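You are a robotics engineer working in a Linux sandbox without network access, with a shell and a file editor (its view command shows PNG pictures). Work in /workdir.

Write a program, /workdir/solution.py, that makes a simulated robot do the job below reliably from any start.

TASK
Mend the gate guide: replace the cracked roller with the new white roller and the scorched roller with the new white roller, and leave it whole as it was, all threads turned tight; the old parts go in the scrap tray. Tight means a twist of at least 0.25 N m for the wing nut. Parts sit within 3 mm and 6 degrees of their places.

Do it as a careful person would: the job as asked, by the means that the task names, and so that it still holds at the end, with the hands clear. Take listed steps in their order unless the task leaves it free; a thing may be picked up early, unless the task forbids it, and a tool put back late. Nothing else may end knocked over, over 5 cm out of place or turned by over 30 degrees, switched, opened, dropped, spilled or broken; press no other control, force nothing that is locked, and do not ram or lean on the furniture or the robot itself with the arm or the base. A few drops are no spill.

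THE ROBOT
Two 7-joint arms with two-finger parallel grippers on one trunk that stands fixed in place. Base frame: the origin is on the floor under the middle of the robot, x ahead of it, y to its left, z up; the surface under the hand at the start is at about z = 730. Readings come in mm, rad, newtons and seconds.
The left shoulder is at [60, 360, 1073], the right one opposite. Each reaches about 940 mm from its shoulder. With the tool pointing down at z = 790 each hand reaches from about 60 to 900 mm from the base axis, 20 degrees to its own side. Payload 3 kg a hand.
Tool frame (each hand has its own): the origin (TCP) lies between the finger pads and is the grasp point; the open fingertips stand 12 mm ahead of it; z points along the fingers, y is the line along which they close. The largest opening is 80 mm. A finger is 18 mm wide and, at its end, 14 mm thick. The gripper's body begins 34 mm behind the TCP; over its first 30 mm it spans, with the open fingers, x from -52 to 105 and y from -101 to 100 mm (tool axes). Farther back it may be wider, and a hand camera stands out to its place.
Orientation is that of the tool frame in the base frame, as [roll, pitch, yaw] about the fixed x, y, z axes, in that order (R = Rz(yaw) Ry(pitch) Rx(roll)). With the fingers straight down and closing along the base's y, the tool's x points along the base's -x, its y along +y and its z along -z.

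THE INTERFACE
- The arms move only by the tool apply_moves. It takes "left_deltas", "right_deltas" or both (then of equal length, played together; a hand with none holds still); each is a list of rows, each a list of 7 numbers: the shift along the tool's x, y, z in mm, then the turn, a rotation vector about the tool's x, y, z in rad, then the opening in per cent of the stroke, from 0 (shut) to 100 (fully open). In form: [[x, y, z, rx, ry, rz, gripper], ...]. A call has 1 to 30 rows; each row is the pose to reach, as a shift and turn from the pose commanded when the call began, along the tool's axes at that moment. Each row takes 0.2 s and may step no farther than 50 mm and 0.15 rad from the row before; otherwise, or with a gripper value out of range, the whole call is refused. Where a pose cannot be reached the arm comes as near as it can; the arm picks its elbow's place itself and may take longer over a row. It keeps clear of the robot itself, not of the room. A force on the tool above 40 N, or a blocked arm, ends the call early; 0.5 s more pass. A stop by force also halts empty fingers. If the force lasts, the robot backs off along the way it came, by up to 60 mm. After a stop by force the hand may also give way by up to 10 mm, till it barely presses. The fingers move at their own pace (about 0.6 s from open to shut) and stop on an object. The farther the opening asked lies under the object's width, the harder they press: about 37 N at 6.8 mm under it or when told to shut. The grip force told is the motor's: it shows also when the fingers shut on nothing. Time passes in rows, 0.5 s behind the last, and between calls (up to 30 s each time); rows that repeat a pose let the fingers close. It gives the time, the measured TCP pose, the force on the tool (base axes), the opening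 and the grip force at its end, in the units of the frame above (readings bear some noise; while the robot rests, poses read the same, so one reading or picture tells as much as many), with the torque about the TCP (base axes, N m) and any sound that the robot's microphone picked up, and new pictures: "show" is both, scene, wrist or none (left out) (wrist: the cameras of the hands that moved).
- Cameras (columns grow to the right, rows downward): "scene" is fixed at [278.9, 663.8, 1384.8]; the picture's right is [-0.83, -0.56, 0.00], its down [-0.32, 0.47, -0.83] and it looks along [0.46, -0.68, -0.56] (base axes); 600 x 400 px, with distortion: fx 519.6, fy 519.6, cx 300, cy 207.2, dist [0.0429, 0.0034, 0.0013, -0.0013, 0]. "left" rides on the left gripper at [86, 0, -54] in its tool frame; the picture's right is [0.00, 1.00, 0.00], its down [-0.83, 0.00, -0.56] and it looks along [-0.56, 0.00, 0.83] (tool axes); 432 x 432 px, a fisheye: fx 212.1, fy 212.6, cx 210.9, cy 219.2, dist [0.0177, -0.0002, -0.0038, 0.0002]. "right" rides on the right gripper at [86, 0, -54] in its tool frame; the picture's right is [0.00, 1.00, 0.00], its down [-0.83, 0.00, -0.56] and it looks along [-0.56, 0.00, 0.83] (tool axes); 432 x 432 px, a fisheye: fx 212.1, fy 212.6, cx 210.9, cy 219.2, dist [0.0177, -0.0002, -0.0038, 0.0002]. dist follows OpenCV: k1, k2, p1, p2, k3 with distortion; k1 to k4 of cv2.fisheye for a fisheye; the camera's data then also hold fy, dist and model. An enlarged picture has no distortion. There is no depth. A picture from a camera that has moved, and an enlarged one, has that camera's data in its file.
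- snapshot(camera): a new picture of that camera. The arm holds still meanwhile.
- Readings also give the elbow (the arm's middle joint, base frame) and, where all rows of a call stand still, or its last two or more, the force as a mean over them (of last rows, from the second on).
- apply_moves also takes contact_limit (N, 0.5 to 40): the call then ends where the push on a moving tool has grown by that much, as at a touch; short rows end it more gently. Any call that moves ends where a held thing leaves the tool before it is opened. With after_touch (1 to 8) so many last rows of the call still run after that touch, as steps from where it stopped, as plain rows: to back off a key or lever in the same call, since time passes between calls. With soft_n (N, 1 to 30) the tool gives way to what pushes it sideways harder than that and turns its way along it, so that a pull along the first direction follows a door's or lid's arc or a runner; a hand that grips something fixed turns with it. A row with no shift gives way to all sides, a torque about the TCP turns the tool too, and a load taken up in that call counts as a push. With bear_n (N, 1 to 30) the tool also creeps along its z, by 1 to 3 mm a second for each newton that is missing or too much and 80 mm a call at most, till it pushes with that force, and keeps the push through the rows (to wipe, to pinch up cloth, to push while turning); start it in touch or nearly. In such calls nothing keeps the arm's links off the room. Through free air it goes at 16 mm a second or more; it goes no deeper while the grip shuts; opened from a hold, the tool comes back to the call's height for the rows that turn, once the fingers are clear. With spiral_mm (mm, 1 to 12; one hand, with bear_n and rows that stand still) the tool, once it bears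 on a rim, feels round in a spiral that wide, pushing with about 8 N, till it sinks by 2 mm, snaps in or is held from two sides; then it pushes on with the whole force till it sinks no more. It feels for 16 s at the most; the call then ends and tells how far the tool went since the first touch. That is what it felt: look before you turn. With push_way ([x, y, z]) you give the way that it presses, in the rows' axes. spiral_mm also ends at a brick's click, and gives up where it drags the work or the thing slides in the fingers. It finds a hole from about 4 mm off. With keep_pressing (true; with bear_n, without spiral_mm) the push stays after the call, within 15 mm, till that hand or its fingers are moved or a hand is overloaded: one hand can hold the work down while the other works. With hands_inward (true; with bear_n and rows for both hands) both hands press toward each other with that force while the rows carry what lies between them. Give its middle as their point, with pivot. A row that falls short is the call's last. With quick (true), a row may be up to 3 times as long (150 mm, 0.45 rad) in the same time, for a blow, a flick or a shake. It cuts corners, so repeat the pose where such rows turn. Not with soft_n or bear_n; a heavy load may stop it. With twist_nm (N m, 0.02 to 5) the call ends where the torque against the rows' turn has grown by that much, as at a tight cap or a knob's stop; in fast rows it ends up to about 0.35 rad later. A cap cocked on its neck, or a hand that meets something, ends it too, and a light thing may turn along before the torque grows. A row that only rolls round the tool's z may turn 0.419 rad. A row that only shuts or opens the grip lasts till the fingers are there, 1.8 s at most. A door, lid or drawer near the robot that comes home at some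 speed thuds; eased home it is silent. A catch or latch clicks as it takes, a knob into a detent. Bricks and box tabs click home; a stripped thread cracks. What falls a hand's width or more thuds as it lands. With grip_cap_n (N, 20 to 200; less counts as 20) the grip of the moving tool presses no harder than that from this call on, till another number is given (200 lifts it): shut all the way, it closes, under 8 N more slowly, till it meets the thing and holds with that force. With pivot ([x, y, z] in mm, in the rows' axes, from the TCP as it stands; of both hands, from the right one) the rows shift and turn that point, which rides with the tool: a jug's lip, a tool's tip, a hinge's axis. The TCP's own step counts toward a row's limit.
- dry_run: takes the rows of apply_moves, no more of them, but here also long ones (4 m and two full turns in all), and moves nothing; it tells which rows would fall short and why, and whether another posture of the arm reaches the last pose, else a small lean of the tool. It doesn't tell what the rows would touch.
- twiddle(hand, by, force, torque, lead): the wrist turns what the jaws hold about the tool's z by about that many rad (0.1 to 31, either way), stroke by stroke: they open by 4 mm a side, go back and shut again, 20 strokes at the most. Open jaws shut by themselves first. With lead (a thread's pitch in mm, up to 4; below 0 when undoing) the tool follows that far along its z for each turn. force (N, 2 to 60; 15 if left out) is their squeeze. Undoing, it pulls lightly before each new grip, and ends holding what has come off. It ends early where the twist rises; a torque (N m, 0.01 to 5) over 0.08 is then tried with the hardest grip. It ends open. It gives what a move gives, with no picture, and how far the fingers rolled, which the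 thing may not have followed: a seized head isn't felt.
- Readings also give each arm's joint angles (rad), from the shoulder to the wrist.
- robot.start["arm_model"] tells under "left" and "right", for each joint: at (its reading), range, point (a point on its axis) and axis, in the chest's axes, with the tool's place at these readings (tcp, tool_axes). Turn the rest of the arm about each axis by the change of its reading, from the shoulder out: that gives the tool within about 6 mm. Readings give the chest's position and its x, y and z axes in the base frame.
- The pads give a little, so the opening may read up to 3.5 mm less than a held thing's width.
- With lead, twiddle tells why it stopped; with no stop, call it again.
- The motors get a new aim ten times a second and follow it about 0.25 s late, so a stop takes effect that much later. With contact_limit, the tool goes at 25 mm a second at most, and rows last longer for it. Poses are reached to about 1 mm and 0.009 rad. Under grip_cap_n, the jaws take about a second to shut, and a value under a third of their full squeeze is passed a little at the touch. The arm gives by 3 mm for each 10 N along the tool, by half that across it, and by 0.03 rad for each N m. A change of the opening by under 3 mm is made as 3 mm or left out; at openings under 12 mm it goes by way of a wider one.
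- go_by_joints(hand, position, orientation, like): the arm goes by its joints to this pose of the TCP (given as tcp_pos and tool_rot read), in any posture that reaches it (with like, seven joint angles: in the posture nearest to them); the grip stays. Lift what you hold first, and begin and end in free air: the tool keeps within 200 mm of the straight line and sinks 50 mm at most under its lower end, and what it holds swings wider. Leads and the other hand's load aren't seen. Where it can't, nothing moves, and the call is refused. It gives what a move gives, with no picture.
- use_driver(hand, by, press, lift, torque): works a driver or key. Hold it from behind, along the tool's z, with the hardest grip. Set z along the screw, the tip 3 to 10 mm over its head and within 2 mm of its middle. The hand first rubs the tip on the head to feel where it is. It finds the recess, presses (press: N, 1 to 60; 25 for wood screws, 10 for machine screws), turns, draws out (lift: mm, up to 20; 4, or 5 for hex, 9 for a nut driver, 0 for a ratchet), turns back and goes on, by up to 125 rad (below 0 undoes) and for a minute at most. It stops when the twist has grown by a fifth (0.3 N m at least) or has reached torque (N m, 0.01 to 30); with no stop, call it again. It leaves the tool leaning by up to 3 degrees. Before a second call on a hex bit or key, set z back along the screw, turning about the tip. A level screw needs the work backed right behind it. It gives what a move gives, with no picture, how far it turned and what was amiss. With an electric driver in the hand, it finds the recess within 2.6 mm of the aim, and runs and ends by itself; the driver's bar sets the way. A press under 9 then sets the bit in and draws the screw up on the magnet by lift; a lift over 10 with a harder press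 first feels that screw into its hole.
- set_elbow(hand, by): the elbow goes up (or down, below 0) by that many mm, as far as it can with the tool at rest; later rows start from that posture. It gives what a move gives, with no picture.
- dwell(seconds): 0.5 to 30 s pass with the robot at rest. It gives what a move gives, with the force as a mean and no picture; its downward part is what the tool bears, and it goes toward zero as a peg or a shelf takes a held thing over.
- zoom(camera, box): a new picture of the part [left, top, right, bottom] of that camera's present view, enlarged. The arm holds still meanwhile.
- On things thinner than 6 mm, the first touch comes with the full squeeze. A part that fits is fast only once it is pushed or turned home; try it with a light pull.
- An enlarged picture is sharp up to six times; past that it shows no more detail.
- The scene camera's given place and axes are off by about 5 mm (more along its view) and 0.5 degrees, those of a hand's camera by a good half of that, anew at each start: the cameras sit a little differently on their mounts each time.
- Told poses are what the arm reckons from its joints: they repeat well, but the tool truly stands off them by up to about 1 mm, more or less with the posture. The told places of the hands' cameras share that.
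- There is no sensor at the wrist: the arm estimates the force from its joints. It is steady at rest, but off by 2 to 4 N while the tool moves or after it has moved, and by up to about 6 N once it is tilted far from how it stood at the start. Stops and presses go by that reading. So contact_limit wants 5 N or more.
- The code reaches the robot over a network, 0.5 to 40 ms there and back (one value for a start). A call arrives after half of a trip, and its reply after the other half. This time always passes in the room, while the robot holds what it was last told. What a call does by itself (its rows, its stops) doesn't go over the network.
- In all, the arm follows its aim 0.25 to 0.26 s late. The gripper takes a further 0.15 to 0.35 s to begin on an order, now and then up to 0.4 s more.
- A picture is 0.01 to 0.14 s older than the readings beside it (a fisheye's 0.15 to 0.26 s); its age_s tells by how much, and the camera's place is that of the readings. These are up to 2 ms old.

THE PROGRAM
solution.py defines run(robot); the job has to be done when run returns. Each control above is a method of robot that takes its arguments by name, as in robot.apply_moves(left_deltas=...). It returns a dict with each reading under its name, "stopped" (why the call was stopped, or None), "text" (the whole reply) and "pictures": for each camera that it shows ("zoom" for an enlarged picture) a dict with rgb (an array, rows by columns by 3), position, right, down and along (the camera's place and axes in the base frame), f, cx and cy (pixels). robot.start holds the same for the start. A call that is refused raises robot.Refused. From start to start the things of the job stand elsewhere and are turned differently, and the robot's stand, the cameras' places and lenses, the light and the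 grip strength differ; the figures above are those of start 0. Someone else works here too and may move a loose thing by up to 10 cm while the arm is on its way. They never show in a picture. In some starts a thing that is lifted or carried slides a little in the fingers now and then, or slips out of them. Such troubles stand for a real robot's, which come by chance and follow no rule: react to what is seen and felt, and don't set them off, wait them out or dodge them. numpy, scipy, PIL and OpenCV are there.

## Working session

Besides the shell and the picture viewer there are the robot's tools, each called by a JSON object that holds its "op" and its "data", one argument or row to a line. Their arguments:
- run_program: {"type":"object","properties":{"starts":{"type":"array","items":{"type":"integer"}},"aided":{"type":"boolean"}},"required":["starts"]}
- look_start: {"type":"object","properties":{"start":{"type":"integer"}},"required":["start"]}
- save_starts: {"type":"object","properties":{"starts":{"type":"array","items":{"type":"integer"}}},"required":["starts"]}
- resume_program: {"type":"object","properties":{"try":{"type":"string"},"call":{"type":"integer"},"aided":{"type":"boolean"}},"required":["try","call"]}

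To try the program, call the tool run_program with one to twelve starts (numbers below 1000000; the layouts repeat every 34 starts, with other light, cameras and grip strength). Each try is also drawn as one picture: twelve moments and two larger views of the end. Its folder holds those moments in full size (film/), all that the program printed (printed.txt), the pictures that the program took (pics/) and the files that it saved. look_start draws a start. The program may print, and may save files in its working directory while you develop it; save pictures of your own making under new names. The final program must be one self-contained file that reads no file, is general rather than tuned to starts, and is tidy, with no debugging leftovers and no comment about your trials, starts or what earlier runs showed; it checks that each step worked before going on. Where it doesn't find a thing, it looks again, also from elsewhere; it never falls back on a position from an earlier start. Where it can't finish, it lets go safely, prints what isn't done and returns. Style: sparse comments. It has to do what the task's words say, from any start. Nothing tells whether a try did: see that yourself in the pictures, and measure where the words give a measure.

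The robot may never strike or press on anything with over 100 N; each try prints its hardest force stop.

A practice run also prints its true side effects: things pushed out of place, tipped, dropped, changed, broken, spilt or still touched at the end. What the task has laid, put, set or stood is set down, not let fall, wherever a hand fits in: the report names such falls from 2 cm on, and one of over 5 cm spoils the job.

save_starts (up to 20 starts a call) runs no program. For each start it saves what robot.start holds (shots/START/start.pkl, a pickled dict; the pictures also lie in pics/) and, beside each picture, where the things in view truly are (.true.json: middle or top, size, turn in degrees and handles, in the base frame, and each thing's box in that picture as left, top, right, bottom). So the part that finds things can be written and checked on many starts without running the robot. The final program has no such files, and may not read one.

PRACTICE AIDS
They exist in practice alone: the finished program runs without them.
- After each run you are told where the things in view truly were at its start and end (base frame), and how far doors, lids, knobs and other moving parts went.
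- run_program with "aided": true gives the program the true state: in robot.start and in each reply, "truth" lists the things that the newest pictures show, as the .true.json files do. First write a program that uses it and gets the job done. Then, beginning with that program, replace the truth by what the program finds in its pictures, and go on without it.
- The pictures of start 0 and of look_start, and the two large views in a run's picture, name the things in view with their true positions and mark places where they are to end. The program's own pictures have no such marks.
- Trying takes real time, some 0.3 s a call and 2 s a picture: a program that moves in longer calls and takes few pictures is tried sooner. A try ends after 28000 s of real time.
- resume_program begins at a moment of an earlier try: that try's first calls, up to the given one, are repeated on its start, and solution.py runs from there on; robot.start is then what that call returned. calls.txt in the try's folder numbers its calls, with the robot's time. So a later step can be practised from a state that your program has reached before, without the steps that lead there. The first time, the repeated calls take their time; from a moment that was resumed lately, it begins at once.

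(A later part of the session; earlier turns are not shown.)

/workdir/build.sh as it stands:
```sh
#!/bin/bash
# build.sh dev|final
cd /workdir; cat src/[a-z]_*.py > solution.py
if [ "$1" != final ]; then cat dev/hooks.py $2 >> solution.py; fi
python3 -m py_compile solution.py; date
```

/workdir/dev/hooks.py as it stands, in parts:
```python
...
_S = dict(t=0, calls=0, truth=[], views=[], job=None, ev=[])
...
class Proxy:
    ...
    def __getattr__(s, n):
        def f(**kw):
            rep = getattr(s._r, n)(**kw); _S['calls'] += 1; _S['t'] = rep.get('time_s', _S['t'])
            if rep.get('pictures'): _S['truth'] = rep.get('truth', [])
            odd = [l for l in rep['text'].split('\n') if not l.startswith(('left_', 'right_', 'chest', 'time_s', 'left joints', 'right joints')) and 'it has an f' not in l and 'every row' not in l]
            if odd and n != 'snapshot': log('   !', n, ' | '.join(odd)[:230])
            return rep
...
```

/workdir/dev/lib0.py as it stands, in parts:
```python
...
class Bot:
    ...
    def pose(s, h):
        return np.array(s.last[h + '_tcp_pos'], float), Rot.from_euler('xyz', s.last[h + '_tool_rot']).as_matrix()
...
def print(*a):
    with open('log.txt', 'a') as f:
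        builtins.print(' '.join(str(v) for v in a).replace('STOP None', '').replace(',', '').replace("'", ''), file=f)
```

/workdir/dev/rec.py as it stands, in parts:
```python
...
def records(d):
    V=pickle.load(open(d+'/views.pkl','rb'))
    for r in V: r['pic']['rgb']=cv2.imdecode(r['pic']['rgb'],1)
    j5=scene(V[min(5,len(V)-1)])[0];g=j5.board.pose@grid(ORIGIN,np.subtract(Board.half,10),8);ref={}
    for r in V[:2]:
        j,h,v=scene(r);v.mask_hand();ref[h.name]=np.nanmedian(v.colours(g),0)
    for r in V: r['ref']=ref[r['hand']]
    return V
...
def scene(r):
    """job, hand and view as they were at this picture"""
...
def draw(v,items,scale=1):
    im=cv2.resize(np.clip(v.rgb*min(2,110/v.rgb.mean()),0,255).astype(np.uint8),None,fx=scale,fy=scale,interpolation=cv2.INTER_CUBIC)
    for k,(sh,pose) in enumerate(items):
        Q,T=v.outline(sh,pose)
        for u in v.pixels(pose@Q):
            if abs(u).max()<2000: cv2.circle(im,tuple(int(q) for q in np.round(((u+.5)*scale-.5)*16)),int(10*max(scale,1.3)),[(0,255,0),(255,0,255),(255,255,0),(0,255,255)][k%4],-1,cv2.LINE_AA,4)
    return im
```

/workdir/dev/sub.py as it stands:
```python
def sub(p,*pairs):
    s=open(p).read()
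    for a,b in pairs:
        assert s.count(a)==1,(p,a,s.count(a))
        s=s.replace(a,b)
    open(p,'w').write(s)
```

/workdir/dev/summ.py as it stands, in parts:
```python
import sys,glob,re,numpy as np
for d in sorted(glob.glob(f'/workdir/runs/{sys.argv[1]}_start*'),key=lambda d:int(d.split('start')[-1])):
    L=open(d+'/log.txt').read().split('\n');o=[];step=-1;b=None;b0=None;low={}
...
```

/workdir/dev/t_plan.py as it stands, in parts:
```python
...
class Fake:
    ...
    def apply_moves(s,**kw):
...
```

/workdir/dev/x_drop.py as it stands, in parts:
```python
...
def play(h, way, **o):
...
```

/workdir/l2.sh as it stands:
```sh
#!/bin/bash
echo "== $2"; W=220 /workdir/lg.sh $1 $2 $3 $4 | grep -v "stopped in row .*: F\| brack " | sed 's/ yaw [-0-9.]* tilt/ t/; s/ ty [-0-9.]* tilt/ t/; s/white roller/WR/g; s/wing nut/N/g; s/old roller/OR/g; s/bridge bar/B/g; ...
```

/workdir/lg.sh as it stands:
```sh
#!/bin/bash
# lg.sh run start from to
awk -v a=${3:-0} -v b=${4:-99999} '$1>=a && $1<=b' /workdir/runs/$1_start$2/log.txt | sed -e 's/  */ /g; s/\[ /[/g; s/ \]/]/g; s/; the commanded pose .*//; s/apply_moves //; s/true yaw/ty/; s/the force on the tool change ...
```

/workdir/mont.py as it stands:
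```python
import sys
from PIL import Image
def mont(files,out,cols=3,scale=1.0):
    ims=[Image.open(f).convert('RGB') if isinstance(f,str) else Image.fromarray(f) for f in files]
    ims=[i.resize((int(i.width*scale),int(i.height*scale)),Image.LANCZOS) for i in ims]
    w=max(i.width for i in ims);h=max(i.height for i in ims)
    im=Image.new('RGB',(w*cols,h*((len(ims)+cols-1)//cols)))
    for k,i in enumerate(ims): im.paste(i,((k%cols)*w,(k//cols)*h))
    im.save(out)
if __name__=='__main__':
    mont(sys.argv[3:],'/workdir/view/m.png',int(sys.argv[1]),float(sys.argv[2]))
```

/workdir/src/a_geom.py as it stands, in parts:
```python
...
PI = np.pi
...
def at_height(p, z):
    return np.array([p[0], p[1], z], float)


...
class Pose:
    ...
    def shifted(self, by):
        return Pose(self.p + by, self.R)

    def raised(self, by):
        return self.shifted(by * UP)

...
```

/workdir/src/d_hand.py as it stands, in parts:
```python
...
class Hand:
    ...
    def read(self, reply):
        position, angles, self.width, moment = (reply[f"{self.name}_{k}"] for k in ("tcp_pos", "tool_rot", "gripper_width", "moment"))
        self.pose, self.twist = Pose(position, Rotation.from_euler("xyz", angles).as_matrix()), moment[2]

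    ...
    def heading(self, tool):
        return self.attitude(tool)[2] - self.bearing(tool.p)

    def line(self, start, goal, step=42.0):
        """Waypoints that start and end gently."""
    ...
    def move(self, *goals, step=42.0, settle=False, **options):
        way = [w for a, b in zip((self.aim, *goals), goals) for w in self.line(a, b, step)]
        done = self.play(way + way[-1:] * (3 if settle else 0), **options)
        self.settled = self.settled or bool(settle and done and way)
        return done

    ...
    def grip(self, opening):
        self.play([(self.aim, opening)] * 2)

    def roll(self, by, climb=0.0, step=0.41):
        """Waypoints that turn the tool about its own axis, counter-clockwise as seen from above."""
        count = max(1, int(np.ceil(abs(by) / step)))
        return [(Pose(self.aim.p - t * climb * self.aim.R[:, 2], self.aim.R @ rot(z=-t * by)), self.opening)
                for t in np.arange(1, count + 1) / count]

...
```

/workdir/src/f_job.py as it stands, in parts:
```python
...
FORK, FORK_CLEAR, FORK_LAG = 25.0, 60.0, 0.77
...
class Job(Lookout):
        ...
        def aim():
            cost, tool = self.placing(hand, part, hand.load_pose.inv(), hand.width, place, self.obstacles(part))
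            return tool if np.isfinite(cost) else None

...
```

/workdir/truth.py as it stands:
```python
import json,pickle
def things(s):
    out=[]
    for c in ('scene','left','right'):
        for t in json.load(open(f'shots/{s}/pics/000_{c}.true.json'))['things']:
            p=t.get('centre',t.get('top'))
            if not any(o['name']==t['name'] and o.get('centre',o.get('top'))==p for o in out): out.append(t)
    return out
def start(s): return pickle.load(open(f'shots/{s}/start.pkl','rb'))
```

```bash
cd /workdir && ./l2.sh 022 32 300 320 | cut -c1-190; grep -E "brack|calib" runs/022_start2/log.txt | awk '$1<25 || $1>250 && $1<450' | cut -c1-190;  grep calib runs/022_start32/log.txt | cut -c1-220; python3 - <<'E'
import pickle,glob,numpy as np
from truth import start
s=start(0)
for n in('left','right'): print(n,{k:np.round(v,2).tolist() for k,v in s['arm_model'][n].items()})
E
```

```text
== 32
304 sight v74 right False 0.09 B [604.4 -200.1 746.5] t 0.7 | ERR [-14.6 -14.1 -0.5] t 0
304 HUNT B cpu 54
308 station v76 [604.4 -200.1 742.]
312 examine v78 [617.1 -185.4 744.] [[619.0, -186.0, 747.0], 0]
312 HUNTED v78 0.91 cpu 65 B [617.3 -186.7 744.8] t 1.6 | ERR [-1.7 -0.7 -2.2] t 0 on bracket [169.7 94.4 6.2]
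317 sight v80 right 0.93 B [617.3 -186.3 744.4] t 0.1 | ERR [-1.7 -0.3 -2.6] t 0
317 pick - right B 31.8 [617.3 -186.3 752.4] [-0. -0.1 -61.9] s508 cost 0.5 to bracket 0
320 lower short 1.4 off [-0.3 0.2 1.4] w 53.9 s508 None
   4    4.3   found bracket [ 718.3 -159.4  794. ] yaw -80.0 tilt 0.0 | ERR [-9.7 -1.4  0. ] true yaw -80.0 tilt 0
  12   26.2   calib v5 left True 0.80 [-2.1  2.2  3.5] [0.02, -0.41, -0.02] -52.0 bracket [ 728.1 -157.3  795.4] yaw -80.1 tilt 0.0 | ERR [0.1 0.7 1.4] true yaw -80.0 tilt 0
  20   43.9   calib v9 right True 0.82 [ 0.2 -2.1 -2.7] [-0.06, -0.34, 0.13] -52.0 bracket [ 726.6 -158.   794. ] yaw -80.2 tilt 0.0 | ERR [-1.4 -0.   0. ] true yaw -80.0 tilt 0
  22   52.2   brack v10 right True 0.92 bracket [ 727.1 -158.5  794. ] yaw -80.2 tilt 0.0 | ERR [-0.9 -0.5  0. ] true yaw -80.0 tilt 0
 255  535.6   pick - right white roller 39.5 [ 786.  -376.9  792.6] [ 0.1 -0.  -0.6] stretch 642 cost 2.0 to bracket 0
 262  550.6   brack v60 right True 0.90 bracket [ 725.8 -157.8  794. ] yaw -80.1 tilt 0.1 | ERR [-1.2  0.2  0. ] true yaw -80.0 tilt 0
 268  561.0   brack v62 right True 0.86 bracket [ 725.5 -157.6  794. ] yaw -80.1 tilt 0.1 | ERR [-1.5  0.4  0. ] true yaw -80.0 tilt 0
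 282  586.0 DROP - bridge_bar [ 631.3 -186.2  820.9] on bracket [ 12.  -97.8  78.7]
 298  609.5   HUNTED v72 0.95 cpu 68 bridge bar [ 621.7 -205.1  746.9] yaw -117.1 tilt 0.9 | ERR [-1.3 -0.1 -0.1] true yaw -117.0 tilt 180 on bracket [  28.9 -110.3    4.7]
 327  676.6   HUNTED v81 0.94 cpu 83 bridge bar [618.4  63.8 748.2] yaw -101.6 tilt 1.7 | ERR [ 0.4 -0.2  1.2] true yaw -102.0 tilt 180 on bracket [-236.6  -67.4    6.2]
 333  695.9   pick - right bridge bar 31.8 [616.8  63.4 755.1] [ 0.2 -0.  78.3] stretch 621 cost 0.8 to bracket 0
 340  710.3   brack v84 right True 0.84 bracket [ 726.  -157.5  794. ] yaw -80.3 tilt 0.1 | ERR [-1.   0.5  0. ] true yaw -80.0 tilt 0
 347  719.7   brack v86 right True 0.85 bracket [ 726.  -157.9  794. ] yaw -80.2 tilt 0.0 | ERR [-1.   0.1  0. ] true yaw -80.0 tilt 0
 356  727.5   pick - right wing nut 19.5 [583.3 -99.1 756. ] [-0.  -0.1 27.4] stretch 509 cost 0.6 to bracket 0
 361  738.2 DROP - wing_nut [ 717.1 -106.7  880. ] on bracket [-52.   0. 138.]
 366  746.6   brack v91 right True 0.76 bracket [ 726.2 -157.7  794. ] yaw -80.2 tilt 0.0 | ERR [-0.8  0.3  0. ] true yaw -80.0 tilt 0
 378  762.1   HUNTED v97 0.75 cpu 88 wing nut [ 573.5 -203.6  754.7] yaw 22.1 tilt 0.3 | ERR [-1.5  0.4  0.7] true yaw -158.0 tilt 0 on bracket [  19.4 -158.4   12.7]
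 383  769.4   pick - right wing nut 19.5 [ 573.5 -203.9  756.3] [ 0.  -0.1 22.2] stretch 462 cost 1.8 to bracket 0
 390  783.7   brack v100 right True 0.79 bracket [ 726.3 -158.1  794. ] yaw -80.2 tilt 0.0 | ERR [-0.7 -0.1  0. ] true yaw -80.0 tilt 0
 393  786.5   brack v102 right True 0.77 bracket [ 726.  -156.9  794. ] yaw -80.3 tilt 0.1 | ERR [-1.   1.1  0. ] true yaw -80.0 tilt 0
 401  797.9   brack v104 right True 0.75 bracket [ 726.2 -157.7  794. ] yaw -80.2 tilt 0.0 | ERR [-0.8  0.3  0. ] true yaw -80.0 tilt 0
 409  810.7   brack v106 right True 0.78 bracket [ 725.6 -157.8  794. ] yaw -80.4 tilt 0.1 | ERR [-1.4  0.2  0. ] true yaw -80.0 tilt 0
 417  825.8   brack v108 right True 0.74 bracket [ 725.8 -157.7  794. ] yaw -79.9 tilt 0.0 | ERR [-1.2  0.3  0. ] true yaw -80.0 tilt 0
 438  857.5   pick - right wing nut 19.5 [624.4  79.7 755.5] [ 0.  -0.  37.9] stretch 637 cost 0.6 to bracket 0
 445  872.5   brack v115 right True 0.77 bracket [ 725.5 -157.2  794. ] yaw -80.0 tilt 0.0 | ERR [-1.5  0.8  0. ] true yaw -80.0 tilt 0
  12   27.5   calib v5 right True 0.65 [-3.2  1.4 -2.1] [-0.0, -0.46, 0.24] -52.0 bracket [681.9  -4.1 791. ] yaw -138.7 tilt 0.0 | ERR [-1.1 -1.1 -3. ] true yaw -138.0 tilt 0
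  20   45.3   calib v9 left True 0.84 [ 1.4  1.7 -1.4] [0.18, -0.42, 0.18] -52.0 bracket [683.1  -2.9 794.8] yaw -138.2 tilt 0.0 | ERR [0.1 0.1 0.8] true yaw -138.0 tilt 0Traceback (most recent call last):
  File "<stdin>", line 4, in <module>
    return _wrapfunc(a, 'round', decimals=decimals, out=out)
    return _wrapit(obj, method, *args, **kwds)
    result = getattr(arr, method)(*args, **kwds)
numpy._core._exceptions._UFuncOutputCastingError: Cannot cast ufunc 'multiply' output from dtype('float64') to dtype('bool') with casting rule 'same_kind'
```

```bash
cd /workdir && python3 - <<'E'
import pickle,glob,numpy as np
from truth import start
s=start(0)
for n in('left','right'): print(n,s['arm_model'][n])
E
ls; ls runs/022_start27; awk '$1>=176&&$1<=182' runs/022_start30/log.txt | cut -c1-200; awk '$1>=336&&$1<=352' runs/022_start15/log.txt | cut -c1-220
```

```text
left {'at': [0.08866, -0.07802, 0.02897, 2.00469, 0.00279, 1.21492, 0.11606], 'range': [[-2.86234, 2.86234], [-1.72788, 1.72788], [-2.86234, 2.86234], [0.10472, 3.03687], [-2.86234, 2.86234], [-0.57596, 3.12414], [-3.64774, 2.07694]], 'point': [[60.0, 360.0, 0.0], [60.0, 360.0, 0.0], [35.5, 362.2, 315.0], [117.1, 352.5, 321.5], [503.1, 307.1, 265.0], [503.1, 307.1, 265.0], [590.6, 296.8, 158.0]], 'axis': [[0.0, 0.0, -1.0], [0.0885, 0.9961, 0.0], [0.0777, -0.0069, -0.997], [0.1172, 0.9931, 0.0023], [-0.931, 0.1091, 0.3484], [0.1162, 0.9932, -0.0004], [0.0, 0.0004, 1.0]], 'slides': [False, False, False, False, False, False, False], 'tcp': [590.6, 296.8, 58.0], 'tool_axes': [[-1.0, 0.0004, 0.0], [0.0004, 1.0, -0.0004], [0.0, -0.0004, -1.0]]}
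right {'at': [0.21153, -0.28013, 0.17349, 2.21604, 0.05131, 1.20236, 0.36006], 'range': [[-2.86234, 2.86234], [-1.72788, 1.72788], [-2.86234, 2.86234], [0.10472, 3.03687], [-2.86234, 2.86234], [-0.57596, 3.12414], [-3.64774, 2.07694]], 'point': [[60.0, -360.0, 0.0], [60.0, -360.0, 0.0], [-25.4, -378.3, 303.7], [48.0, -348.0, 326.1], [409.5, -207.5, 264.6], [409.5, -207.5, 264.6], [491.8, -176.5, 157.5]], 'axis': [[0.0, 0.0, 1.0], [-0.21, 0.9777, 0.0], [-0.2703, -0.0581, 0.961], [-0.369, 0.9282, -0.0477], [0.873, 0.3286, -0.3605], [-0.3522, 0.9359, 0.0001], [-0.0004, 0.0, -1.0]], 'slides': [False, False, False, False, False, False, False], 'tcp': [491.8, -176.5, 57.5], 'tool_axes': [[-1.0, 0.0002, 0.0004], [0.0002, 1.0, 0.0], [-0.0004, 0.0, -1.0]]}
__pycache__
build.sh
dev
l2.sh
last.sh
lg.sh
mont.py
old
pics
runs
shots
solution.py
src
start0
truth.py
view
vis.py
calls.txt
film
film.png
log.txt
pics
printed.txt
solution.py
views.pkl
 176  403.6   sight v36 left True 0.71 wing nut [657.9  41.4 853.4] yaw -30.0 tilt 0.3 | ERR [-0.1  0.4  0.4] true yaw -30.0 tilt 0
 176  403.6   pick - left wing nut 19.5 [657.9  41.4 855.4] [ -0.2  -0.3 -30. ] stretch 588 cost 0.8 to board 0
 179  411.9   lower short 0.0 off [-0.2  0.2  0. ] w 42.2 stretch 588 None
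 182  416.8    ! apply_moves left hand out of reach, approached as far as the arm can: row 8 (row 8: joint 1 at its end (1 is at the shoulder); short by 27.0 mm and 0.035 rad)
 336  687.6    ! apply_moves right hand out of reach, approached as far as the arm can: row 20 (row 20: joint 1, 7 at its end (1 is at the shoulder); short by 5.0 mm and 0.052 rad)
 340  690.0   sight v87 right True 0.93 bridge bar [599.1  46.6 745.9] yaw -50.3 tilt 0.1 | ERR [ 0.1 -0.4 -1.1] true yaw -50.0 tilt 0
 340  690.0   pick - right bridge bar 31.8 [599.1  46.6 756.5] [ -3.1  -2.6 -50.3] stretch 597 cost 2.3 to bracket 0
 341  693.2    ! apply_moves right hand out of reach, approached as far as the arm can: row 11 (row 11: joint 1, 7 at its end (1 is at the shoulder); short by 3.0 mm and 0.087 rad)
 342  694.0    ! apply_moves right hand out of reach, approached as far as the arm can: row 1 (row 1: joint 1, 7 at its end (1 is at the shoulder); short by 1.0 mm and 0.105 rad)
 343  694.7    ! apply_moves right hand out of reach, approached as far as the arm can: row 1 (row 1: joint 1, 7 at its end (1 is at the shoulder); short by 3.0 mm and 0.105 rad)
 343  694.7   lower short 65.5 off [ 0.  -1.2 65.5] w 54.0 stretch 597 None
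 345  697.7   pick False 54.0
 349  700.0   sight v89 right True 0.91 bridge bar [598.9  46.1 747.2] yaw -50.4 tilt 0.0 | ERR [-0.1 -0.9  0.2] true yaw -50.0 tilt 0
 350  703.5    ! apply_moves right hand out of reach, approached as far as the arm can: row 13 (row 13: joint 1, 7 at its end (1 is at the shoulder); short by 4.0 mm and 0.07 rad)
 351  703.5   sight v90 right True 0.92 bridge bar [599.   46.4 747.8] yaw -50.4 tilt 0.1 | ERR [ 0.  -0.6  0.8] true yaw -50.0 tilt 0
 351  703.5   pick - right bridge bar 31.8 [599.   46.4 755.9] [  0.1   0.1 129.6] stretch 597 cost 2.1 to bracket 0
```

```bash
cd /workdir && cat > dev/x_e.py <<'E'
def run(robot):
    np.set_printoptions(precision=2, suppress=True)
    h = Hand.__new__(Hand); h.robot, h.name = robot, 'left'
    h.shoulder = np.array([60, 360, 1073.]); h.side = 1; h.read(robot.start); h.aim, h.opening, h.settled, h.load = h.pose, h.width, True, None
    send = h.send
    def s2(rows, **o):
        rep = robot.apply_moves(left_deltas=rows, **o); h.read(rep); h.rep = rep; return rep['stopped']
    h.send = s2
    def truth(tag):
        r = robot.snapshot(camera='left')
        print(tag, [(t['name'][:5], t['centre'], t['yaw']) for t in r['truth'] if t['name'] in ('wing nut', 'guide bracket')], h.rep['left_wrist_force'], h.width)
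    z0 = h.aim
    h.grip(0); print(h.move(h.aim.raised(18), step=4, contact_limit=12), h.pose.p); truth('lifted')
    h.move(z0, step=3, contact_limit=8); h.grip(FORK); truth('back')
    tw = []
    for i in range(14):
        h.play(h.roll(0.12)); tw.append(h.twist)
    print(tw); truth('turned')
    for k in range(3):
        h.opening = FORK_CLEAR; way = h.roll(-PI); h.play([(h.aim, FORK_CLEAR)] + way + [(way[-1][0], FORK)])
        ok = h.play(h.roll(PI, 0, 0.2), twist_nm=0.3); print(ok, h.twist, h.heading(h.pose)); truth('stroke')
        if not ok: break
E
./build.sh dev dev/x_e.py
```

```text
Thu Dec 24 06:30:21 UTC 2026
```

{"op": "resume_program", "data": {
  "try": "022_start23",
  "call": 106,
  "aided": true
}}

```text
start 23: the program ran to its end; ended at 261 s after 24 calls; force stops 0; side effects: guide nut0 is still touched; picture: runs/023_start23/film.png
truly, at the start (base frame, mm): guide bracket middle [680.0, 21.0, 794.0], turned -84.0 degrees; white roller middle [799.0, -65.0, 768.0], turned 11.0 degrees; white roller middle [760.0, -227.0, 768.0], turned -70.0 degrees; bridge bar middle [680.0, 21.0, 827.0], turned -84.0 degrees; wing nut middle [674.0, 73.0, 844.0], turned -84.0 degrees; wing nut middle [685.0, -30.0, 844.0], turned -84.0 degrees; cracked roller middle [674.0, 73.0, 794.0], turned -84.0 degrees; scorched roller middle [685.0, -30.0, 794.0], turned -84.0 degrees; scrap tray top [823.0, 331.0, 746.0], turned -90.0 degrees; brown job board middle [742.0, 62.0, 736.0], turned -90.0 degrees; scrap tray middle [823.0, 331.0, 756.0], turned -90.0 degrees; cloth middle [602.0, -511.0, 741.0], its own corners [[629.0, -551.0, 731.0], [663.0, -452.0, 731.0], [526.0, -430.0, 731.0], [537.0, -571.0, 733.0]], 54%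 lying open
truly, at the end (base frame, mm): guide bracket middle [716.0, 43.0, 794.0], turned -34.0 degrees; white roller middle [799.0, -65.0, 768.0], turned 11.0 degrees; white roller middle [760.0, -227.0, 768.0], turned -70.0 degrees; bridge bar middle [716.0, 43.0, 827.0], turned -34.0 degrees; wing nut middle [673.0, 72.0, 853.0], turned 26.0 degrees; wing nut middle [759.0, 14.0, 844.0], turned -34.0 degrees; cracked roller middle [673.0, 72.0, 794.0], turned -34.0 degrees; scorched roller middle [759.0, 13.0, 794.0], turned -35.0 degrees; scrap tray top [823.0, 331.0, 746.0], turned -90.0 degrees; brown job board middle [742.0, 62.0, 736.0], turned -90.0 degrees; cloth middle [602.0, -511.0, 741.0], its own corners [[629.0, -551.0, 731.0], [663.0, -452.0, 731.0], [526.0, -430.0, 731.0], [537.0, -571.0, 733.0]], 54% lying open; scrap tray middle [823.0, 331.0, 756.0], turned -90.0 degrees; leaflet middle [1065.0, 47.0, 863.0], turned -92.0 degrees
True [674.2  73.  874.5]
lifted [('guide', [680.0, 21.0, 794.0], -84.0), ('wing ', [674.0, 73.0, 871.0], -25.0), ('wing ', [685.0, -30.0, 844.0], -84.0)] [-0.7, 0.1, 0.0] 19.6
back [('guide', [680.0, 21.0, 794.0], -84.0), ('wing ', [674.0, 73.0, 853.0], -25.0), ('wing ', [685.0, -30.0, 844.0], -84.0)] [0.8, -0.2, 0.1] 25.5
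[0.05, -0.02, 0.03, 0.04, 0.03, 0.04, -0.05, -0.91, -0.76, -0.73, -0.63, -0.73, -0.65, -0.75]
turned [('guide', [712.0, 38.0, 794.0], -42.0), ('wing ', [674.0, 72.0, 853.0], 18.0), ('wing ', [751.0, 3.0, 844.0], -42.0)] [-2.2, -0.9, 1.4] 27.4
False -0.03 -1.4642978625580652
stroke [('guide', [716.0, 43.0, 794.0], -34.0), ('wing ', [673.0, 72.0, 853.0], 26.0), ('wing ', [759.0, 14.0, 844.0], -34.0)] [-2.0, -0.3, 1.5] 24.1
```

```bash
cd /workdir && cat > /tmp/e.py <<'E'
exec(open('/workdir/dev/sub.py').read())
sub('/workdir/dev/hooks.py',('''            if rep.get('pictures')''','''            with open('joints.txt', 'a') as fj: print(_S['calls'], *rep['left_joint angles'], *rep['right_joint angles'], *rep['left_tcp_pos'], *rep['right_tcp_pos'], *rep['left_elbow'], *rep['right_elbow'], file=fj)
            if rep.get('pictures')'''),("and 'every row' not in l]","and 'every row' not in l and 'stops so far' not in l]"))
E
python3 /tmp/e.py; ./build.sh dev
```

```text
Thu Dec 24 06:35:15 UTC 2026
```

{"op": "run_program", "data": {
  "starts": [30,27],
  "aided": true
}}

```text
start 30: the program ran to its end; ended at 2 s after 2 calls; force stops 0; side effects: none; picture: runs/024_start30/film.png
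truly, at the start (base frame, mm): guide bracket middle [626.0, 83.0, 794.0], turned -52.0 degrees; white roller middle [777.0, 21.0, 768.0], turned 99.0 degrees; white roller middle [778.0, -354.0, 768.0], turned 32.0 degrees; bridge bar middle [626.0, 83.0, 827.0], turned -52.0 degrees; wing nut middle [595.0, 124.0, 844.0], turned -52.0 degrees; wing nut middle [658.0, 41.0, 844.0], turned -52.0 degrees; cracked roller middle [595.0, 124.0, 794.0], turned -52.0 degrees; scorched roller middle [658.0, 41.0, 794.0], turned -52.0 degrees; scrap tray top [781.0, 266.0, 746.0], turned -95.0 degrees; scrap tray middle [781.0, 266.0, 756.0], turned -95.0 degrees; brown job board middle [679.0, 4.0, 736.0], turned -95.0 degrees
truly, at the end (base frame, mm): guide bracket middle [626.0, 83.0, 794.0], turned -52.0 degrees; white roller middle [777.0, 21.0, 768.0], turned 99.0 degrees; white roller middle [778.0, -354.0, 768.0], turned 32.0 degrees; bridge bar middle [626.0, 83.0, 827.0], turned -52.0 degrees; wing nut middle [595.0, 124.0, 844.0], turned -52.0 degrees; wing nut middle [658.0, 41.0, 844.0], turned -52.0 degrees; cracked roller middle [595.0, 124.0, 794.0], turned -52.0 degrees; scorched roller middle [658.0, 41.0, 794.0], turned -52.0 degrees; scrap tray top [781.0, 266.0, 746.0], turned -95.0 degrees; scrap tray middle [781.0, 266.0, 756.0], turned -95.0 degrees; brown job board middle [679.0, 4.0, 736.0], turned -95.0 degrees
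CRASH

start 27: the program ran to its end; ended at 2 s after 2 calls; force stops 0; side effects: none; picture: runs/024_start27/film.png
truly, at the start (base frame, mm): guide bracket middle [684.0, -20.0, 794.0], turned -99.0 degrees; white roller middle [799.0, 178.0, 768.0], turned -124.0 degrees; white roller middle [821.0, -111.0, 768.0], turned -70.0 degrees; bridge bar middle [684.0, -20.0, 827.0], turned -99.0 degrees; wing nut middle [693.0, 31.0, 844.0], turned -99.0 degrees; wing nut middle [676.0, -71.0, 844.0], turned -99.0 degrees; cracked roller middle [693.0, 31.0, 794.0], turned -99.0 degrees; scorched roller middle [676.0, -71.0, 794.0], turned -99.0 degrees; scrap tray top [760.0, 422.0, 746.0], turned -90.0 degrees; scrap tray middle [760.0, 422.0, 756.0], turned -90.0 degrees; brown job board middle [679.0, 152.0, 736.0], turned -90.0 degrees
truly, at the end (base frame, mm): guide bracket middle [684.0, -20.0, 794.0], turned -99.0 degrees; white roller middle [799.0, 178.0, 768.0], turned -124.0 degrees; white roller middle [821.0, -111.0, 768.0], turned -70.0 degrees; bridge bar middle [684.0, -20.0, 827.0], turned -99.0 degrees; wing nut middle [693.0, 31.0, 844.0], turned -99.0 degrees; wing nut middle [676.0, -71.0, 844.0], turned -99.0 degrees; cracked roller middle [693.0, 31.0, 794.0], turned -99.0 degrees; scorched roller middle [676.0, -71.0, 794.0], turned -99.0 degrees; scrap tray top [760.0, 422.0, 746.0], turned -90.0 degrees; brown job board middle [679.0, 152.0, 736.0], turned -90.0 degrees; scrap tray middle [760.0, 422.0, 756.0], turned -90.0 degrees
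CRASH
```

```bash
cd /workdir && tail -4 runs/024_start27/log.txt | cut -c1-150; sed -i "s/            with open('joints.txt', 'a') as fj: print(\(.*\), file=fj)/            if 'left_joint angles' in rep and 'right_joint angles' in rep: print(\1, file=open('joints.txt', 'a'))/" dev/hooks.py && grep -n joints.txt dev/hooks.py | cut -c1-120; python3 -c "
from truth import start
print(start(0).keys())"; ./build.sh dev
```

```text
                                                            ~~~^^^^^^^^^^^^^^^^^^^^^
KeyError: 'left_joint angles'

   2    2.1 END cpu 1
14:            if 'left_joint angles' in rep and 'right_joint angles' in rep: print(_S['calls'], *rep['left_joint angles
dict_keys(['stopped', 'text', 'time_s', 'left_tcp_pos', 'left_tool_rot', 'left_wrist_force', 'left_moment', 'left_gripper_width', 'left_gripper_force', 'left_joint angles', 'left_elbow', 'right_tcp_pos', 'right_tool_rot', 'right_wrist_force', 'right_moment', 'right_gripper_width', 'right_gripper_force', 'right_joint angles', 'right_elbow', 'chest position', 'chest axes', 'pictures', 'arm_model'])
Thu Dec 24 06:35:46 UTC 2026
```

{"op": "run_program", "data": {
  "starts": [30,27],
  "aided": true
}}

```text
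start 30: the program ran to its end; ended at 949 s after 465 calls; force stops 0; side effects: none; picture: runs/025_start30/film.png
truly, at the start (base frame, mm): guide bracket middle [626.0, 83.0, 794.0], turned -52.0 degrees; white roller middle [777.0, 21.0, 768.0], turned 99.0 degrees; white roller middle [778.0, -354.0, 768.0], turned 32.0 degrees; bridge bar middle [626.0, 83.0, 827.0], turned -52.0 degrees; wing nut middle [595.0, 124.0, 844.0], turned -52.0 degrees; wing nut middle [658.0, 41.0, 844.0], turned -52.0 degrees; cracked roller middle [595.0, 124.0, 794.0], turned -52.0 degrees; scorched roller middle [658.0, 41.0, 794.0], turned -52.0 degrees; scrap tray top [781.0, 266.0, 746.0], turned -95.0 degrees; scrap tray middle [781.0, 266.0, 756.0], turned -95.0 degrees; brown job board middle [679.0, 4.0, 736.0], turned -95.0 degrees
truly, at the end (base frame, mm): guide bracket middle [627.0, 83.0, 794.0], turned -53.0 degrees; white roller middle [595.0, 124.0, 794.0], turned 125.0 degrees; white roller middle [658.0, 41.0, 794.0], turned 71.0 degrees; bridge bar middle [626.0, 83.0, 827.0], turned -52.0 degrees; wing nut middle [595.0, 124.0, 844.0], turned -50.0 degrees; wing nut middle [658.0, 41.0, 844.0], turned -57.0 degrees; cracked roller middle [786.0, 308.0, 772.0], turned -33.0 degrees; scorched roller middle [779.0, 226.0, 772.0], turned -72.0 degrees; scrap tray top [781.0, 266.0, 746.0], turned -95.0 degrees; cloth middle [552.0, -611.0, 741.0], its own corners [[579.0, -651.0, 731.0], [613.0, -552.0, 731.0], [476.0, -530.0, 731.0], [487.0, -671.0, 733.0]], 54% lying open
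the bridge bar slipped out of the fingers
The gate guide is mended and the old rollers are in the scrap tray.

start 27: the program ran to its end; ended at 906 s after 448 calls; force stops 0; side effects: none; picture: runs/025_start27/film.png
truly, at the start (base frame, mm): guide bracket middle [684.0, -20.0, 794.0], turned -99.0 degrees; white roller middle [799.0, 178.0, 768.0], turned -124.0 degrees; white roller middle [821.0, -111.0, 768.0], turned -70.0 degrees; bridge bar middle [684.0, -20.0, 827.0], turned -99.0 degrees; wing nut middle [693.0, 31.0, 844.0], turned -99.0 degrees; wing nut middle [676.0, -71.0, 844.0], turned -99.0 degrees; cracked roller middle [693.0, 31.0, 794.0], turned -99.0 degrees; scorched roller middle [676.0, -71.0, 794.0], turned -99.0 degrees; scrap tray top [760.0, 422.0, 746.0], turned -90.0 degrees; scrap tray middle [760.0, 422.0, 756.0], turned -90.0 degrees; brown job board middle [679.0, 152.0, 736.0], turned -90.0 degrees
truly, at the end (base frame, mm): guide bracket middle [684.0, -20.0, 794.0], turned -100.0 degrees; white roller middle [692.0, 32.0, 794.0], turned -133.0 degrees; white roller middle [675.0, -71.0, 794.0], turned -60.0 degrees; bridge bar middle [683.0, -20.0, 827.0], turned -100.0 degrees; wing nut middle [692.0, 31.0, 844.0], turned 3.0 degrees; wing nut middle [675.0, -71.0, 844.0], turned 115.0 degrees; cracked roller middle [762.0, 464.0, 772.0], turned -66.0 degrees; scorched roller middle [761.0, 382.0, 772.0], turned -27.0 degrees; scrap tray top [760.0, 422.0, 746.0], turned -90.0 degrees; cloth middle [552.0, -461.0, 741.0], its own corners [[579.0, -501.0, 731.0], [613.0, -402.0, 731.0], [476.0, -380.0, 731.0], [487.0, -521.0, 733.0]], 54% lying open; scrap tray middle [760.0, 422.0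, 756.0], turned -90.0 degrees
The gate guide is mended and the old rollers are in the scrap tray.
```

```bash
cd /workdir && cat > dev/jplot.py <<'E'
import sys,glob,numpy as np,cv2
ims=[]
for d in sorted(glob.glob(sys.argv[1])):
    J=np.loadtxt(d+'/joints.txt');row=[]
    for o in(1,8):
        im=np.full((240,700,3),255,np.uint8)
        for y in range(-3,4): cv2.line(im,(0,120-35*y),(700,120-35*y),(200,200,200))
        for k,c in enumerate([(0,0,255),(0,160,0),(255,0,0),(0,0,0),(255,0,255),(0,200,200)]):
            cv2.polylines(im,[np.c_[J[:,0]*700/J[-1,0],120-35*J[:,o+k]].astype(np.int32)],False,c,1,cv2.LINE_AA)
        cv2.putText(im,d[-2:],(5,15),0,.5,(0,0,0));row.append(im)
    ims.append(np.hstack(row))
cv2.imwrite('view/m.png',np.vstack(ims))
E
python3 dev/jplot.py 'runs/025_*'
```

```text
(no output)
```

View /workdir/view/m.png

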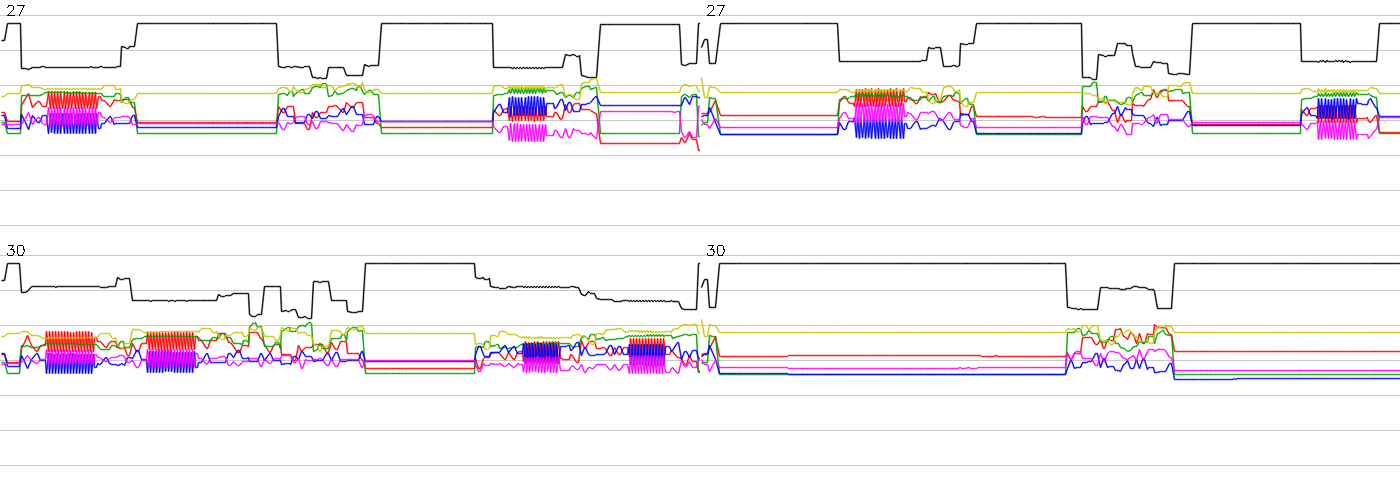

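```bash
cd /workdir && ls runs/022_start27/film | head -20 | tr '\n' ' '; python3 - <<'E'
import cv2,glob,numpy as np
R=[]
for s in(27,30):
    F=sorted(glob.glob(f'runs/022_start{s}/film/*'))[:12]
    R.append(np.hstack([cv2.resize(cv2.imread(F[k]),(450,300)) for k in ((3,5,9,11) if s==27 else (5,7,9,11))]))
cv2.imwrite('view/m.png',np.vstack(R))
E
grep -h "pick rough" runs/022_start{15,27,30}/log.txt | cut -c1-150
```

```text
00_0s.png 01_40s.png 02_85s.png 03_109s.png 04_142s.png 05_199s.png 06_267s.png 07_380s.png 08_472s.png 09_586s.png 10_811s.png 11_876s.png  165  373.4   pick rough right wing nut 21.9 [ 599.3 -204.8  758.7] [  4.3 -27.2   9. ] stretch 424 cost 61.8 to board 95
  98  223.7   pick rough left wing nut 21.9 [451.5  79.6 745.9] [   8.1   19.  -203.2] stretch 481 cost 65.4 to board 100
 129  289.4   pick rough right wing nut 48.2 [521.2 -16.1 758.3] [ 23.6 -14.2  58.9] stretch 441 cost 22.8 to board 17
 387  776.0   pick rough left bridge bar 37.2 [ 615.7 -127.4  756.3] [  6.9   0.6 -85.3] stretch 677 cost 19.9 to board 0
  98  222.1   pick rough left wing nut 48.2 [465.8 226.4 746.4] [  3.7 -20.3  10.2] stretch 322 cost 25.4 to board 23
```

View /workdir/view/m.png

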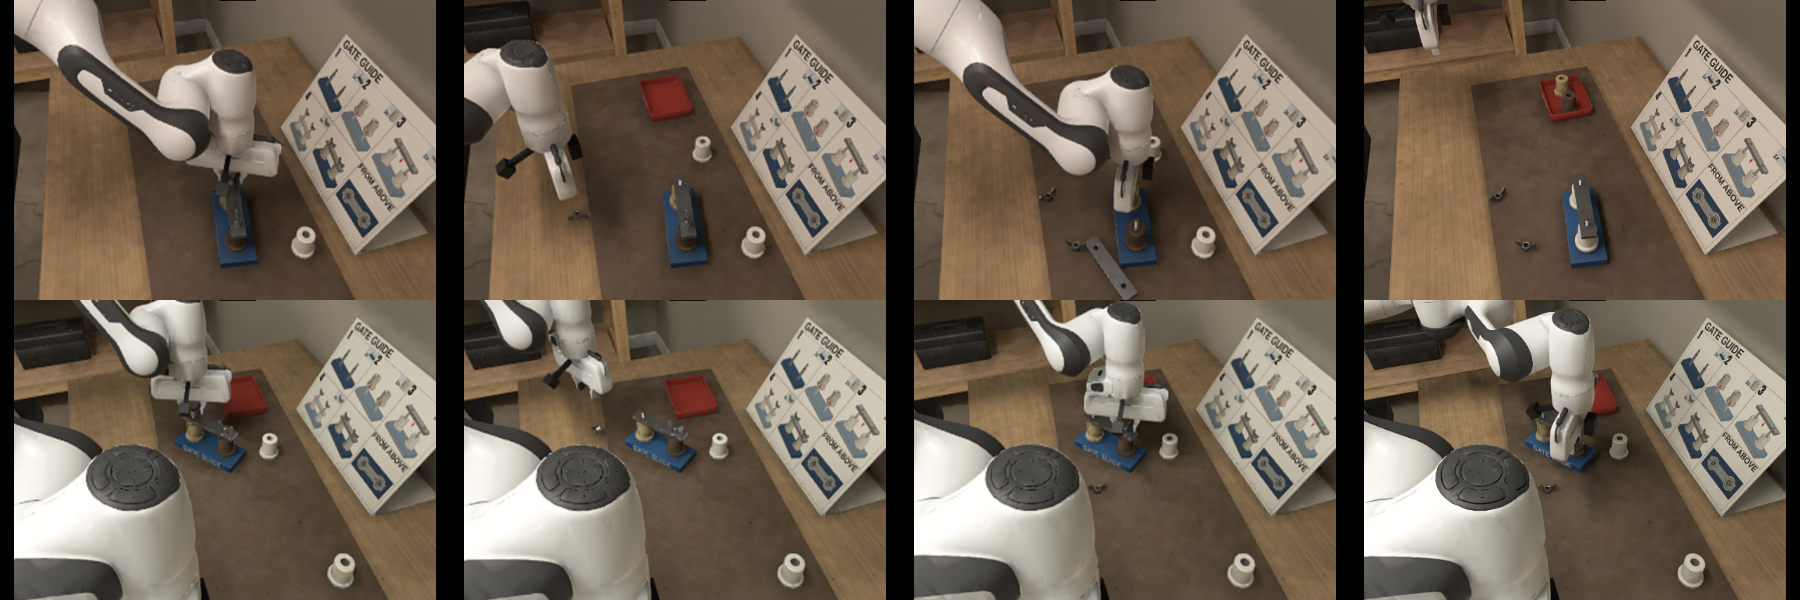

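```bash
cd /workdir && cat > dev/x_e.py <<'E'
def run(robot):
    np.set_printoptions(precision=2, suppress=True)
    h = Hand.__new__(Hand); h.robot, h.name = robot, 'left'
    h.shoulder = np.array([60, 360, 1073.]); h.side = 1; h.read(robot.start); h.aim, h.opening, h.settled, h.load = h.pose, h.width, True, None
    def show(rep): print(rep['time_s'], rep['left_joint angles'], rep['left_elbow'], rep['left_tcp_pos'], rep['stopped'], [l for l in rep['text'].split('\n') if not l.startswith(('left_', 'right_', 'chest', 'time_s'))])
    def s2(rows, **o):
        rep = robot.apply_moves(left_deltas=rows, **o); h.read(rep); show(rep); return rep['stopped']
    h.send = s2; show(robot.start)
    h.move(Pose(at_height(h.aim.p, 1000), h.aim.R)); top = h.aim
    h.move(h.aim.shifted([-50, -200, 0])); h.aim = h.pose
    h.move(top)
    rep = robot.go_by_joints(hand='left', position=[560, 300, 1020], orientation=[PI, 0, PI], like=[0, 0, 0, 2, 0, 1.2, 0]); show(rep); h.read(rep); h.aim = h.pose
    h.move(top)
E
./build.sh dev dev/x_e.py
```

```text
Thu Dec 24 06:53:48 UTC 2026
```

{"op": "resume_program", "data": {
  "try": "022_start30",
  "call": 176
}}

```text
start 30: the program ran to its end; ended at 416 s after 5 calls; force stops 0; side effects: none; picture: runs/026_start30/film.png
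truly, at the start (base frame, mm): guide bracket middle [626.0, 83.0, 794.0], turned -52.0 degrees; white roller middle [777.0, 21.0, 768.0], turned 99.0 degrees; white roller middle [778.0, -354.0, 768.0], turned 32.0 degrees; bridge bar middle [626.0, 83.0, 827.0], turned -52.0 degrees; wing nut middle [595.0, 124.0, 844.0], turned -52.0 degrees; wing nut middle [658.0, 41.0, 844.0], turned -52.0 degrees; cracked roller middle [595.0, 124.0, 794.0], turned -52.0 degrees; scorched roller middle [658.0, 41.0, 794.0], turned -52.0 degrees; scrap tray top [781.0, 266.0, 746.0], turned -95.0 degrees; scrap tray middle [781.0, 266.0, 756.0], turned -95.0 degrees; brown job board middle [679.0, 4.0, 736.0], turned -95.0 degrees
truly, at the end (base frame, mm): guide bracket middle [626.0, 83.0, 794.0], turned -52.0 degrees; white roller middle [777.0, 21.0, 768.0], turned 99.0 degrees; white roller middle [778.0, -354.0, 768.0], turned 32.0 degrees; bridge bar middle [626.0, 83.0, 827.0], turned -52.0 degrees; wing nut middle [555.0, -44.0, 754.0], turned -14.0 degrees; wing nut middle [658.0, 41.0, 853.0], turned -30.0 degrees; cracked roller middle [594.0, 124.0, 794.0], turned -52.0 degrees; scorched roller middle [658.0, 41.0, 794.0], turned -52.0 degrees; scrap tray top [781.0, 266.0, 746.0], turned -95.0 degrees; brown job board middle [679.0, 4.0, 736.0], turned -95.0 degrees; cloth middle [552.0, -611.0, 741.0], its own corners [[579.0, -651.0, 731.0], [613.0, -552.0, 731.0], [476.0, -530.0, 731.0], [487.0, -671.0, 733.0]], 54% lying open; scrap tray middle [781.0, 266.0, 756.0], turned -95.0 degrees; leaflet middle [1030.0, -35.0, 863.0], turned -91.0 degrees
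403.6 [2.695, -1.168, -1.801, 1.604, -1.166, 1.344, -0.726] [364.2, 416.0, 1180.1] [658.0, 42.0, 919.0] None ['4.02 times; it has an f, cx and cy of its own']
405.0 [2.688, -1.082, -1.712, 1.548, -1.075, 1.456, -0.761] [351.1, 411.0, 1210.9] [658.0, 42.3, 999.8] None ["left joints allow a turn about the tool's z of: [2.793, -2.967]"]
406.4 [2.857, -1.25, -1.593, 1.422, -1.25, 1.593, -0.653] [371.1, 365.0, 1171.1] [640.3, -30.3, 1000.2] None ['left hand out of reach, approached as far as the arm can: row 3 (row 3: joint 1 at its end (1 is at the shoulder); short by 21.0 mm and 0.0 rad)', "left joints allow a turn about the tool's z of: [2.967, -2.618]"]
407.7 [2.676, -1.237, -1.573, 1.539, -1.237, 1.576, -0.717] [364.0, 421.1, 1175.9] [657.5, 42.4, 1000.0] None ["left joints allow a turn about the tool's z of: [2.967, -2.967]"]
412.6 [0.195, -0.07, -0.075, 2.293, -0.007, 0.916, 0.129] [120.1, 354.2, 1394.0] [560.5, 300.1, 1019.4] None []
416.3 [0.278, 0.468, 0.255, 1.618, -0.129, 1.075, -1.223] [259.9, 282.0, 1318.7] [656.7, 41.0, 1000.0] None ["left joints allow a turn about the tool's z of: [2.793, -3.491]"]
```

```bash
cd /workdir && ./l2.sh 022 32 168 190 | cut -c1-170; ./l2.sh 022 32 260 303 | cut -c1-170; grep -E " brack " runs/022_start32/log.txt | tail -2 | cut -c1-150; ./l2.sh 022 32 324 339 | grep -v '! stops' | cut -c1-170; cat dev/t_cal.py
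```

```text
== 32
168 DROP - bridge_bar [656.3 -75.8 866.] on bracket [66.1 36.9 127.]
176 sight v35 right False 0.32 B [634.6 -136.2 744.] t 0.0 | ERR [-77.4 -58.2 -3.] t 0
176 HUNT B cpu 25
180 station v37 [634.6 -136.2 742.]
184 examine v39 [703.2 -83.4 744.] [[712.0, -78.0, 747.0], 0]
184 HUNTED v39 0.89 cpu 38 B [710.7 -79.2 744.8] t 0.4 | ERR [-1.3 -1.2 -2.2] t 0 on bracket [27.6 75.5 5.8]
184 STEP replace the cracked roller cpu 38
== 32
262 lower short -0.4 off [-0.5 0.1 -0.4] w 62.0 s669 None
267 load v64 0.72 w 39.1 slid [-3.1 -0.5 -0.8] [0. -0.2 0.] WR [644.2 -36.8 889.8] t 0.2 | ERR [-0.8 0.2 -3.2] t 0
270 lower short 56.5 off [0.4 0.7 56.5] w 39.1 s508 WR
274 load v66 0.74 w 39.1 slid [0. -0. 0.] [0.1 -0. 0.] WR [640.3 -38.1 888.3] t 0.1 | ERR [-0.7 -0.1 -2.7] t 0
276 lower short 2.2 off [2.2 -0.5 2.2] w 39.1 s508 WR
283 sight v69 right 0.73 WR [642.6 -38. 792.4] t 0.5 | ERR [-1.4 -0. -1.6] t 0
283 STEP put the bar back cpu 49
288 sight v71 right 0.78 B [710.2 -78.3 744.5] t 0.2 | ERR [-1.8 -0.3 -2.5] t 0
288 pick rough right B 61.1 [736.9 -64.3 753.8] [4.1 13.1 162.5] s697 cost 27.3 to board 0
291 lower short 1.8 off [0.6 -0.2 1.8] w 79.9 s697 None
296 load v72 False 0.08 w 32.6 slid [0. 0. 0.] [0. 0. 0.] B [604.3 -201.9 804.3] t 0.3 | ERR [-17.7 -10.9 12.3] t 34
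298 lower short 1.7 off [0.1 0.1 1.7] w 31.8 s528 B
 273  561.3   brack v65 right True 0.90 bracket [681.8  -2.7 791. ] yaw -138.3 tilt 0.2 | ERR [-1.2  0.3 -3. ] true yaw -138.0 tilt 0
 279  572.1   brack v67 right True 0.84 bracket [681.6  -3.6 791. ] yaw -138.4 tilt 0.1 | ERR [-1.4 -0.6 -3. ] true yaw -138.0 tilt 0
== 32
327 sight v82 right 0.92 B [616.3 -186.9 744.3] t 0.1 | ERR [-1.7 -0.9 -2.7] t 0
332 sight v84 right 0.92 B [616.4 -187. 744.2] t 0.1 | ERR [-1.6 -1. -2.8] t 0
332 pick - right B 31.8 [616.4 -187. 752.2] [0. -0.1 -62.1] s507 cost 0.7 to bracket 0
335 lower short 1.6 off [0.8 0.3 1.6] w 54.0 s507 None
339 sight v85 right False 0.17 bracket [681.6 -3.6 791.] t 0.1 | ERR [10.6 -33.6 -3.] t 0
339 HUNT bracket cpu 67
exec(open('/workdir/dev/rec.py').read())
import re
res=[];ims=[]
for d in sorted(glob.glob(sys.argv[1])):
    V=records(d);Z={};hand=None
    for l in open(d+'/log.txt'):
        w=l.split()
        if len(w)>5 and w[2] in('sight','brack'): hand=w[4]
        if len(w)>5 and w[2]=='load' and 'ERR' in l: Z.setdefault(hand,[]).append(np.array(re.search(r'ERR \[([^\]]*)\]',l).group(1).split(),float))
    for ks in ((2,3,4,5),(6,7,8,9)):
        j,h,_=scene(V[ks[0]]);h.mount=MOUNT
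        vs=[View(h,V[k]['pic'],V[k]['width']) for k in ks]
        for v in vs[:3]: v.mask_hand()
        j.views_round=lambda *a:vs[:3];h.look=lambda *a:vs[3]
        ok=j.calibrate(h);t=true(V[ks[0]],'bracket',j.bracket.middle)
        if h.name not in Z: continue
        e=j.bracket.middle-t['centre']-np.mean(Z[h.name],0);res.append(e)
        if abs(e[2])>.8 or not ok:
            print(d,h.name,ok,e,h.mount.p-MOUNT.p,np.degrees(rotvec(h.mount.R@MOUNT.R.T)).round(2).tolist())
            guide = sum((part.shape.blank().moved(part.seat) for part in j.nuts + j.old), BRACKET + BAR.moved(j.bar.seat))
            for v in vs: v.cover=Shape()
            if abs(e[2])>1.5: cv2.imwrite('view/m.png',np.hstack([draw(v,[(guide,j.bracket.pose)],1.5) for v in vs[:3]])[...,::-1])
print(np.mean(res,0).round(2).tolist(),np.std(res,0).round(2).tolist())
```

```bash
cd /workdir && cat > dev/show.py <<'E'
exec(open('/workdir/dev/rec.py').read())
V=records(f'runs/{sys.argv[1]}');ims=[]
for k in sys.argv[2:]:
    j,h,v=scene(V[int(k)]);im=cv2.resize(draw(v,[]),(360,360),interpolation=cv2.INTER_AREA);cv2.putText(im,k,(5,20),0,.7,(255,255,0),2);ims.append(im)
while len(ims)>5 and len(ims)%5: ims.append(ims[0]*0)
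cv2.imwrite('view/m.png',np.vstack([np.hstack(ims[i:i+5]) for i in range(0,len(ims),5)])[...,::-1])
E
python3 dev/show.py 022_start32 2 3 4 5 70 71 72 79 80 81
```

```text
(no output)
```

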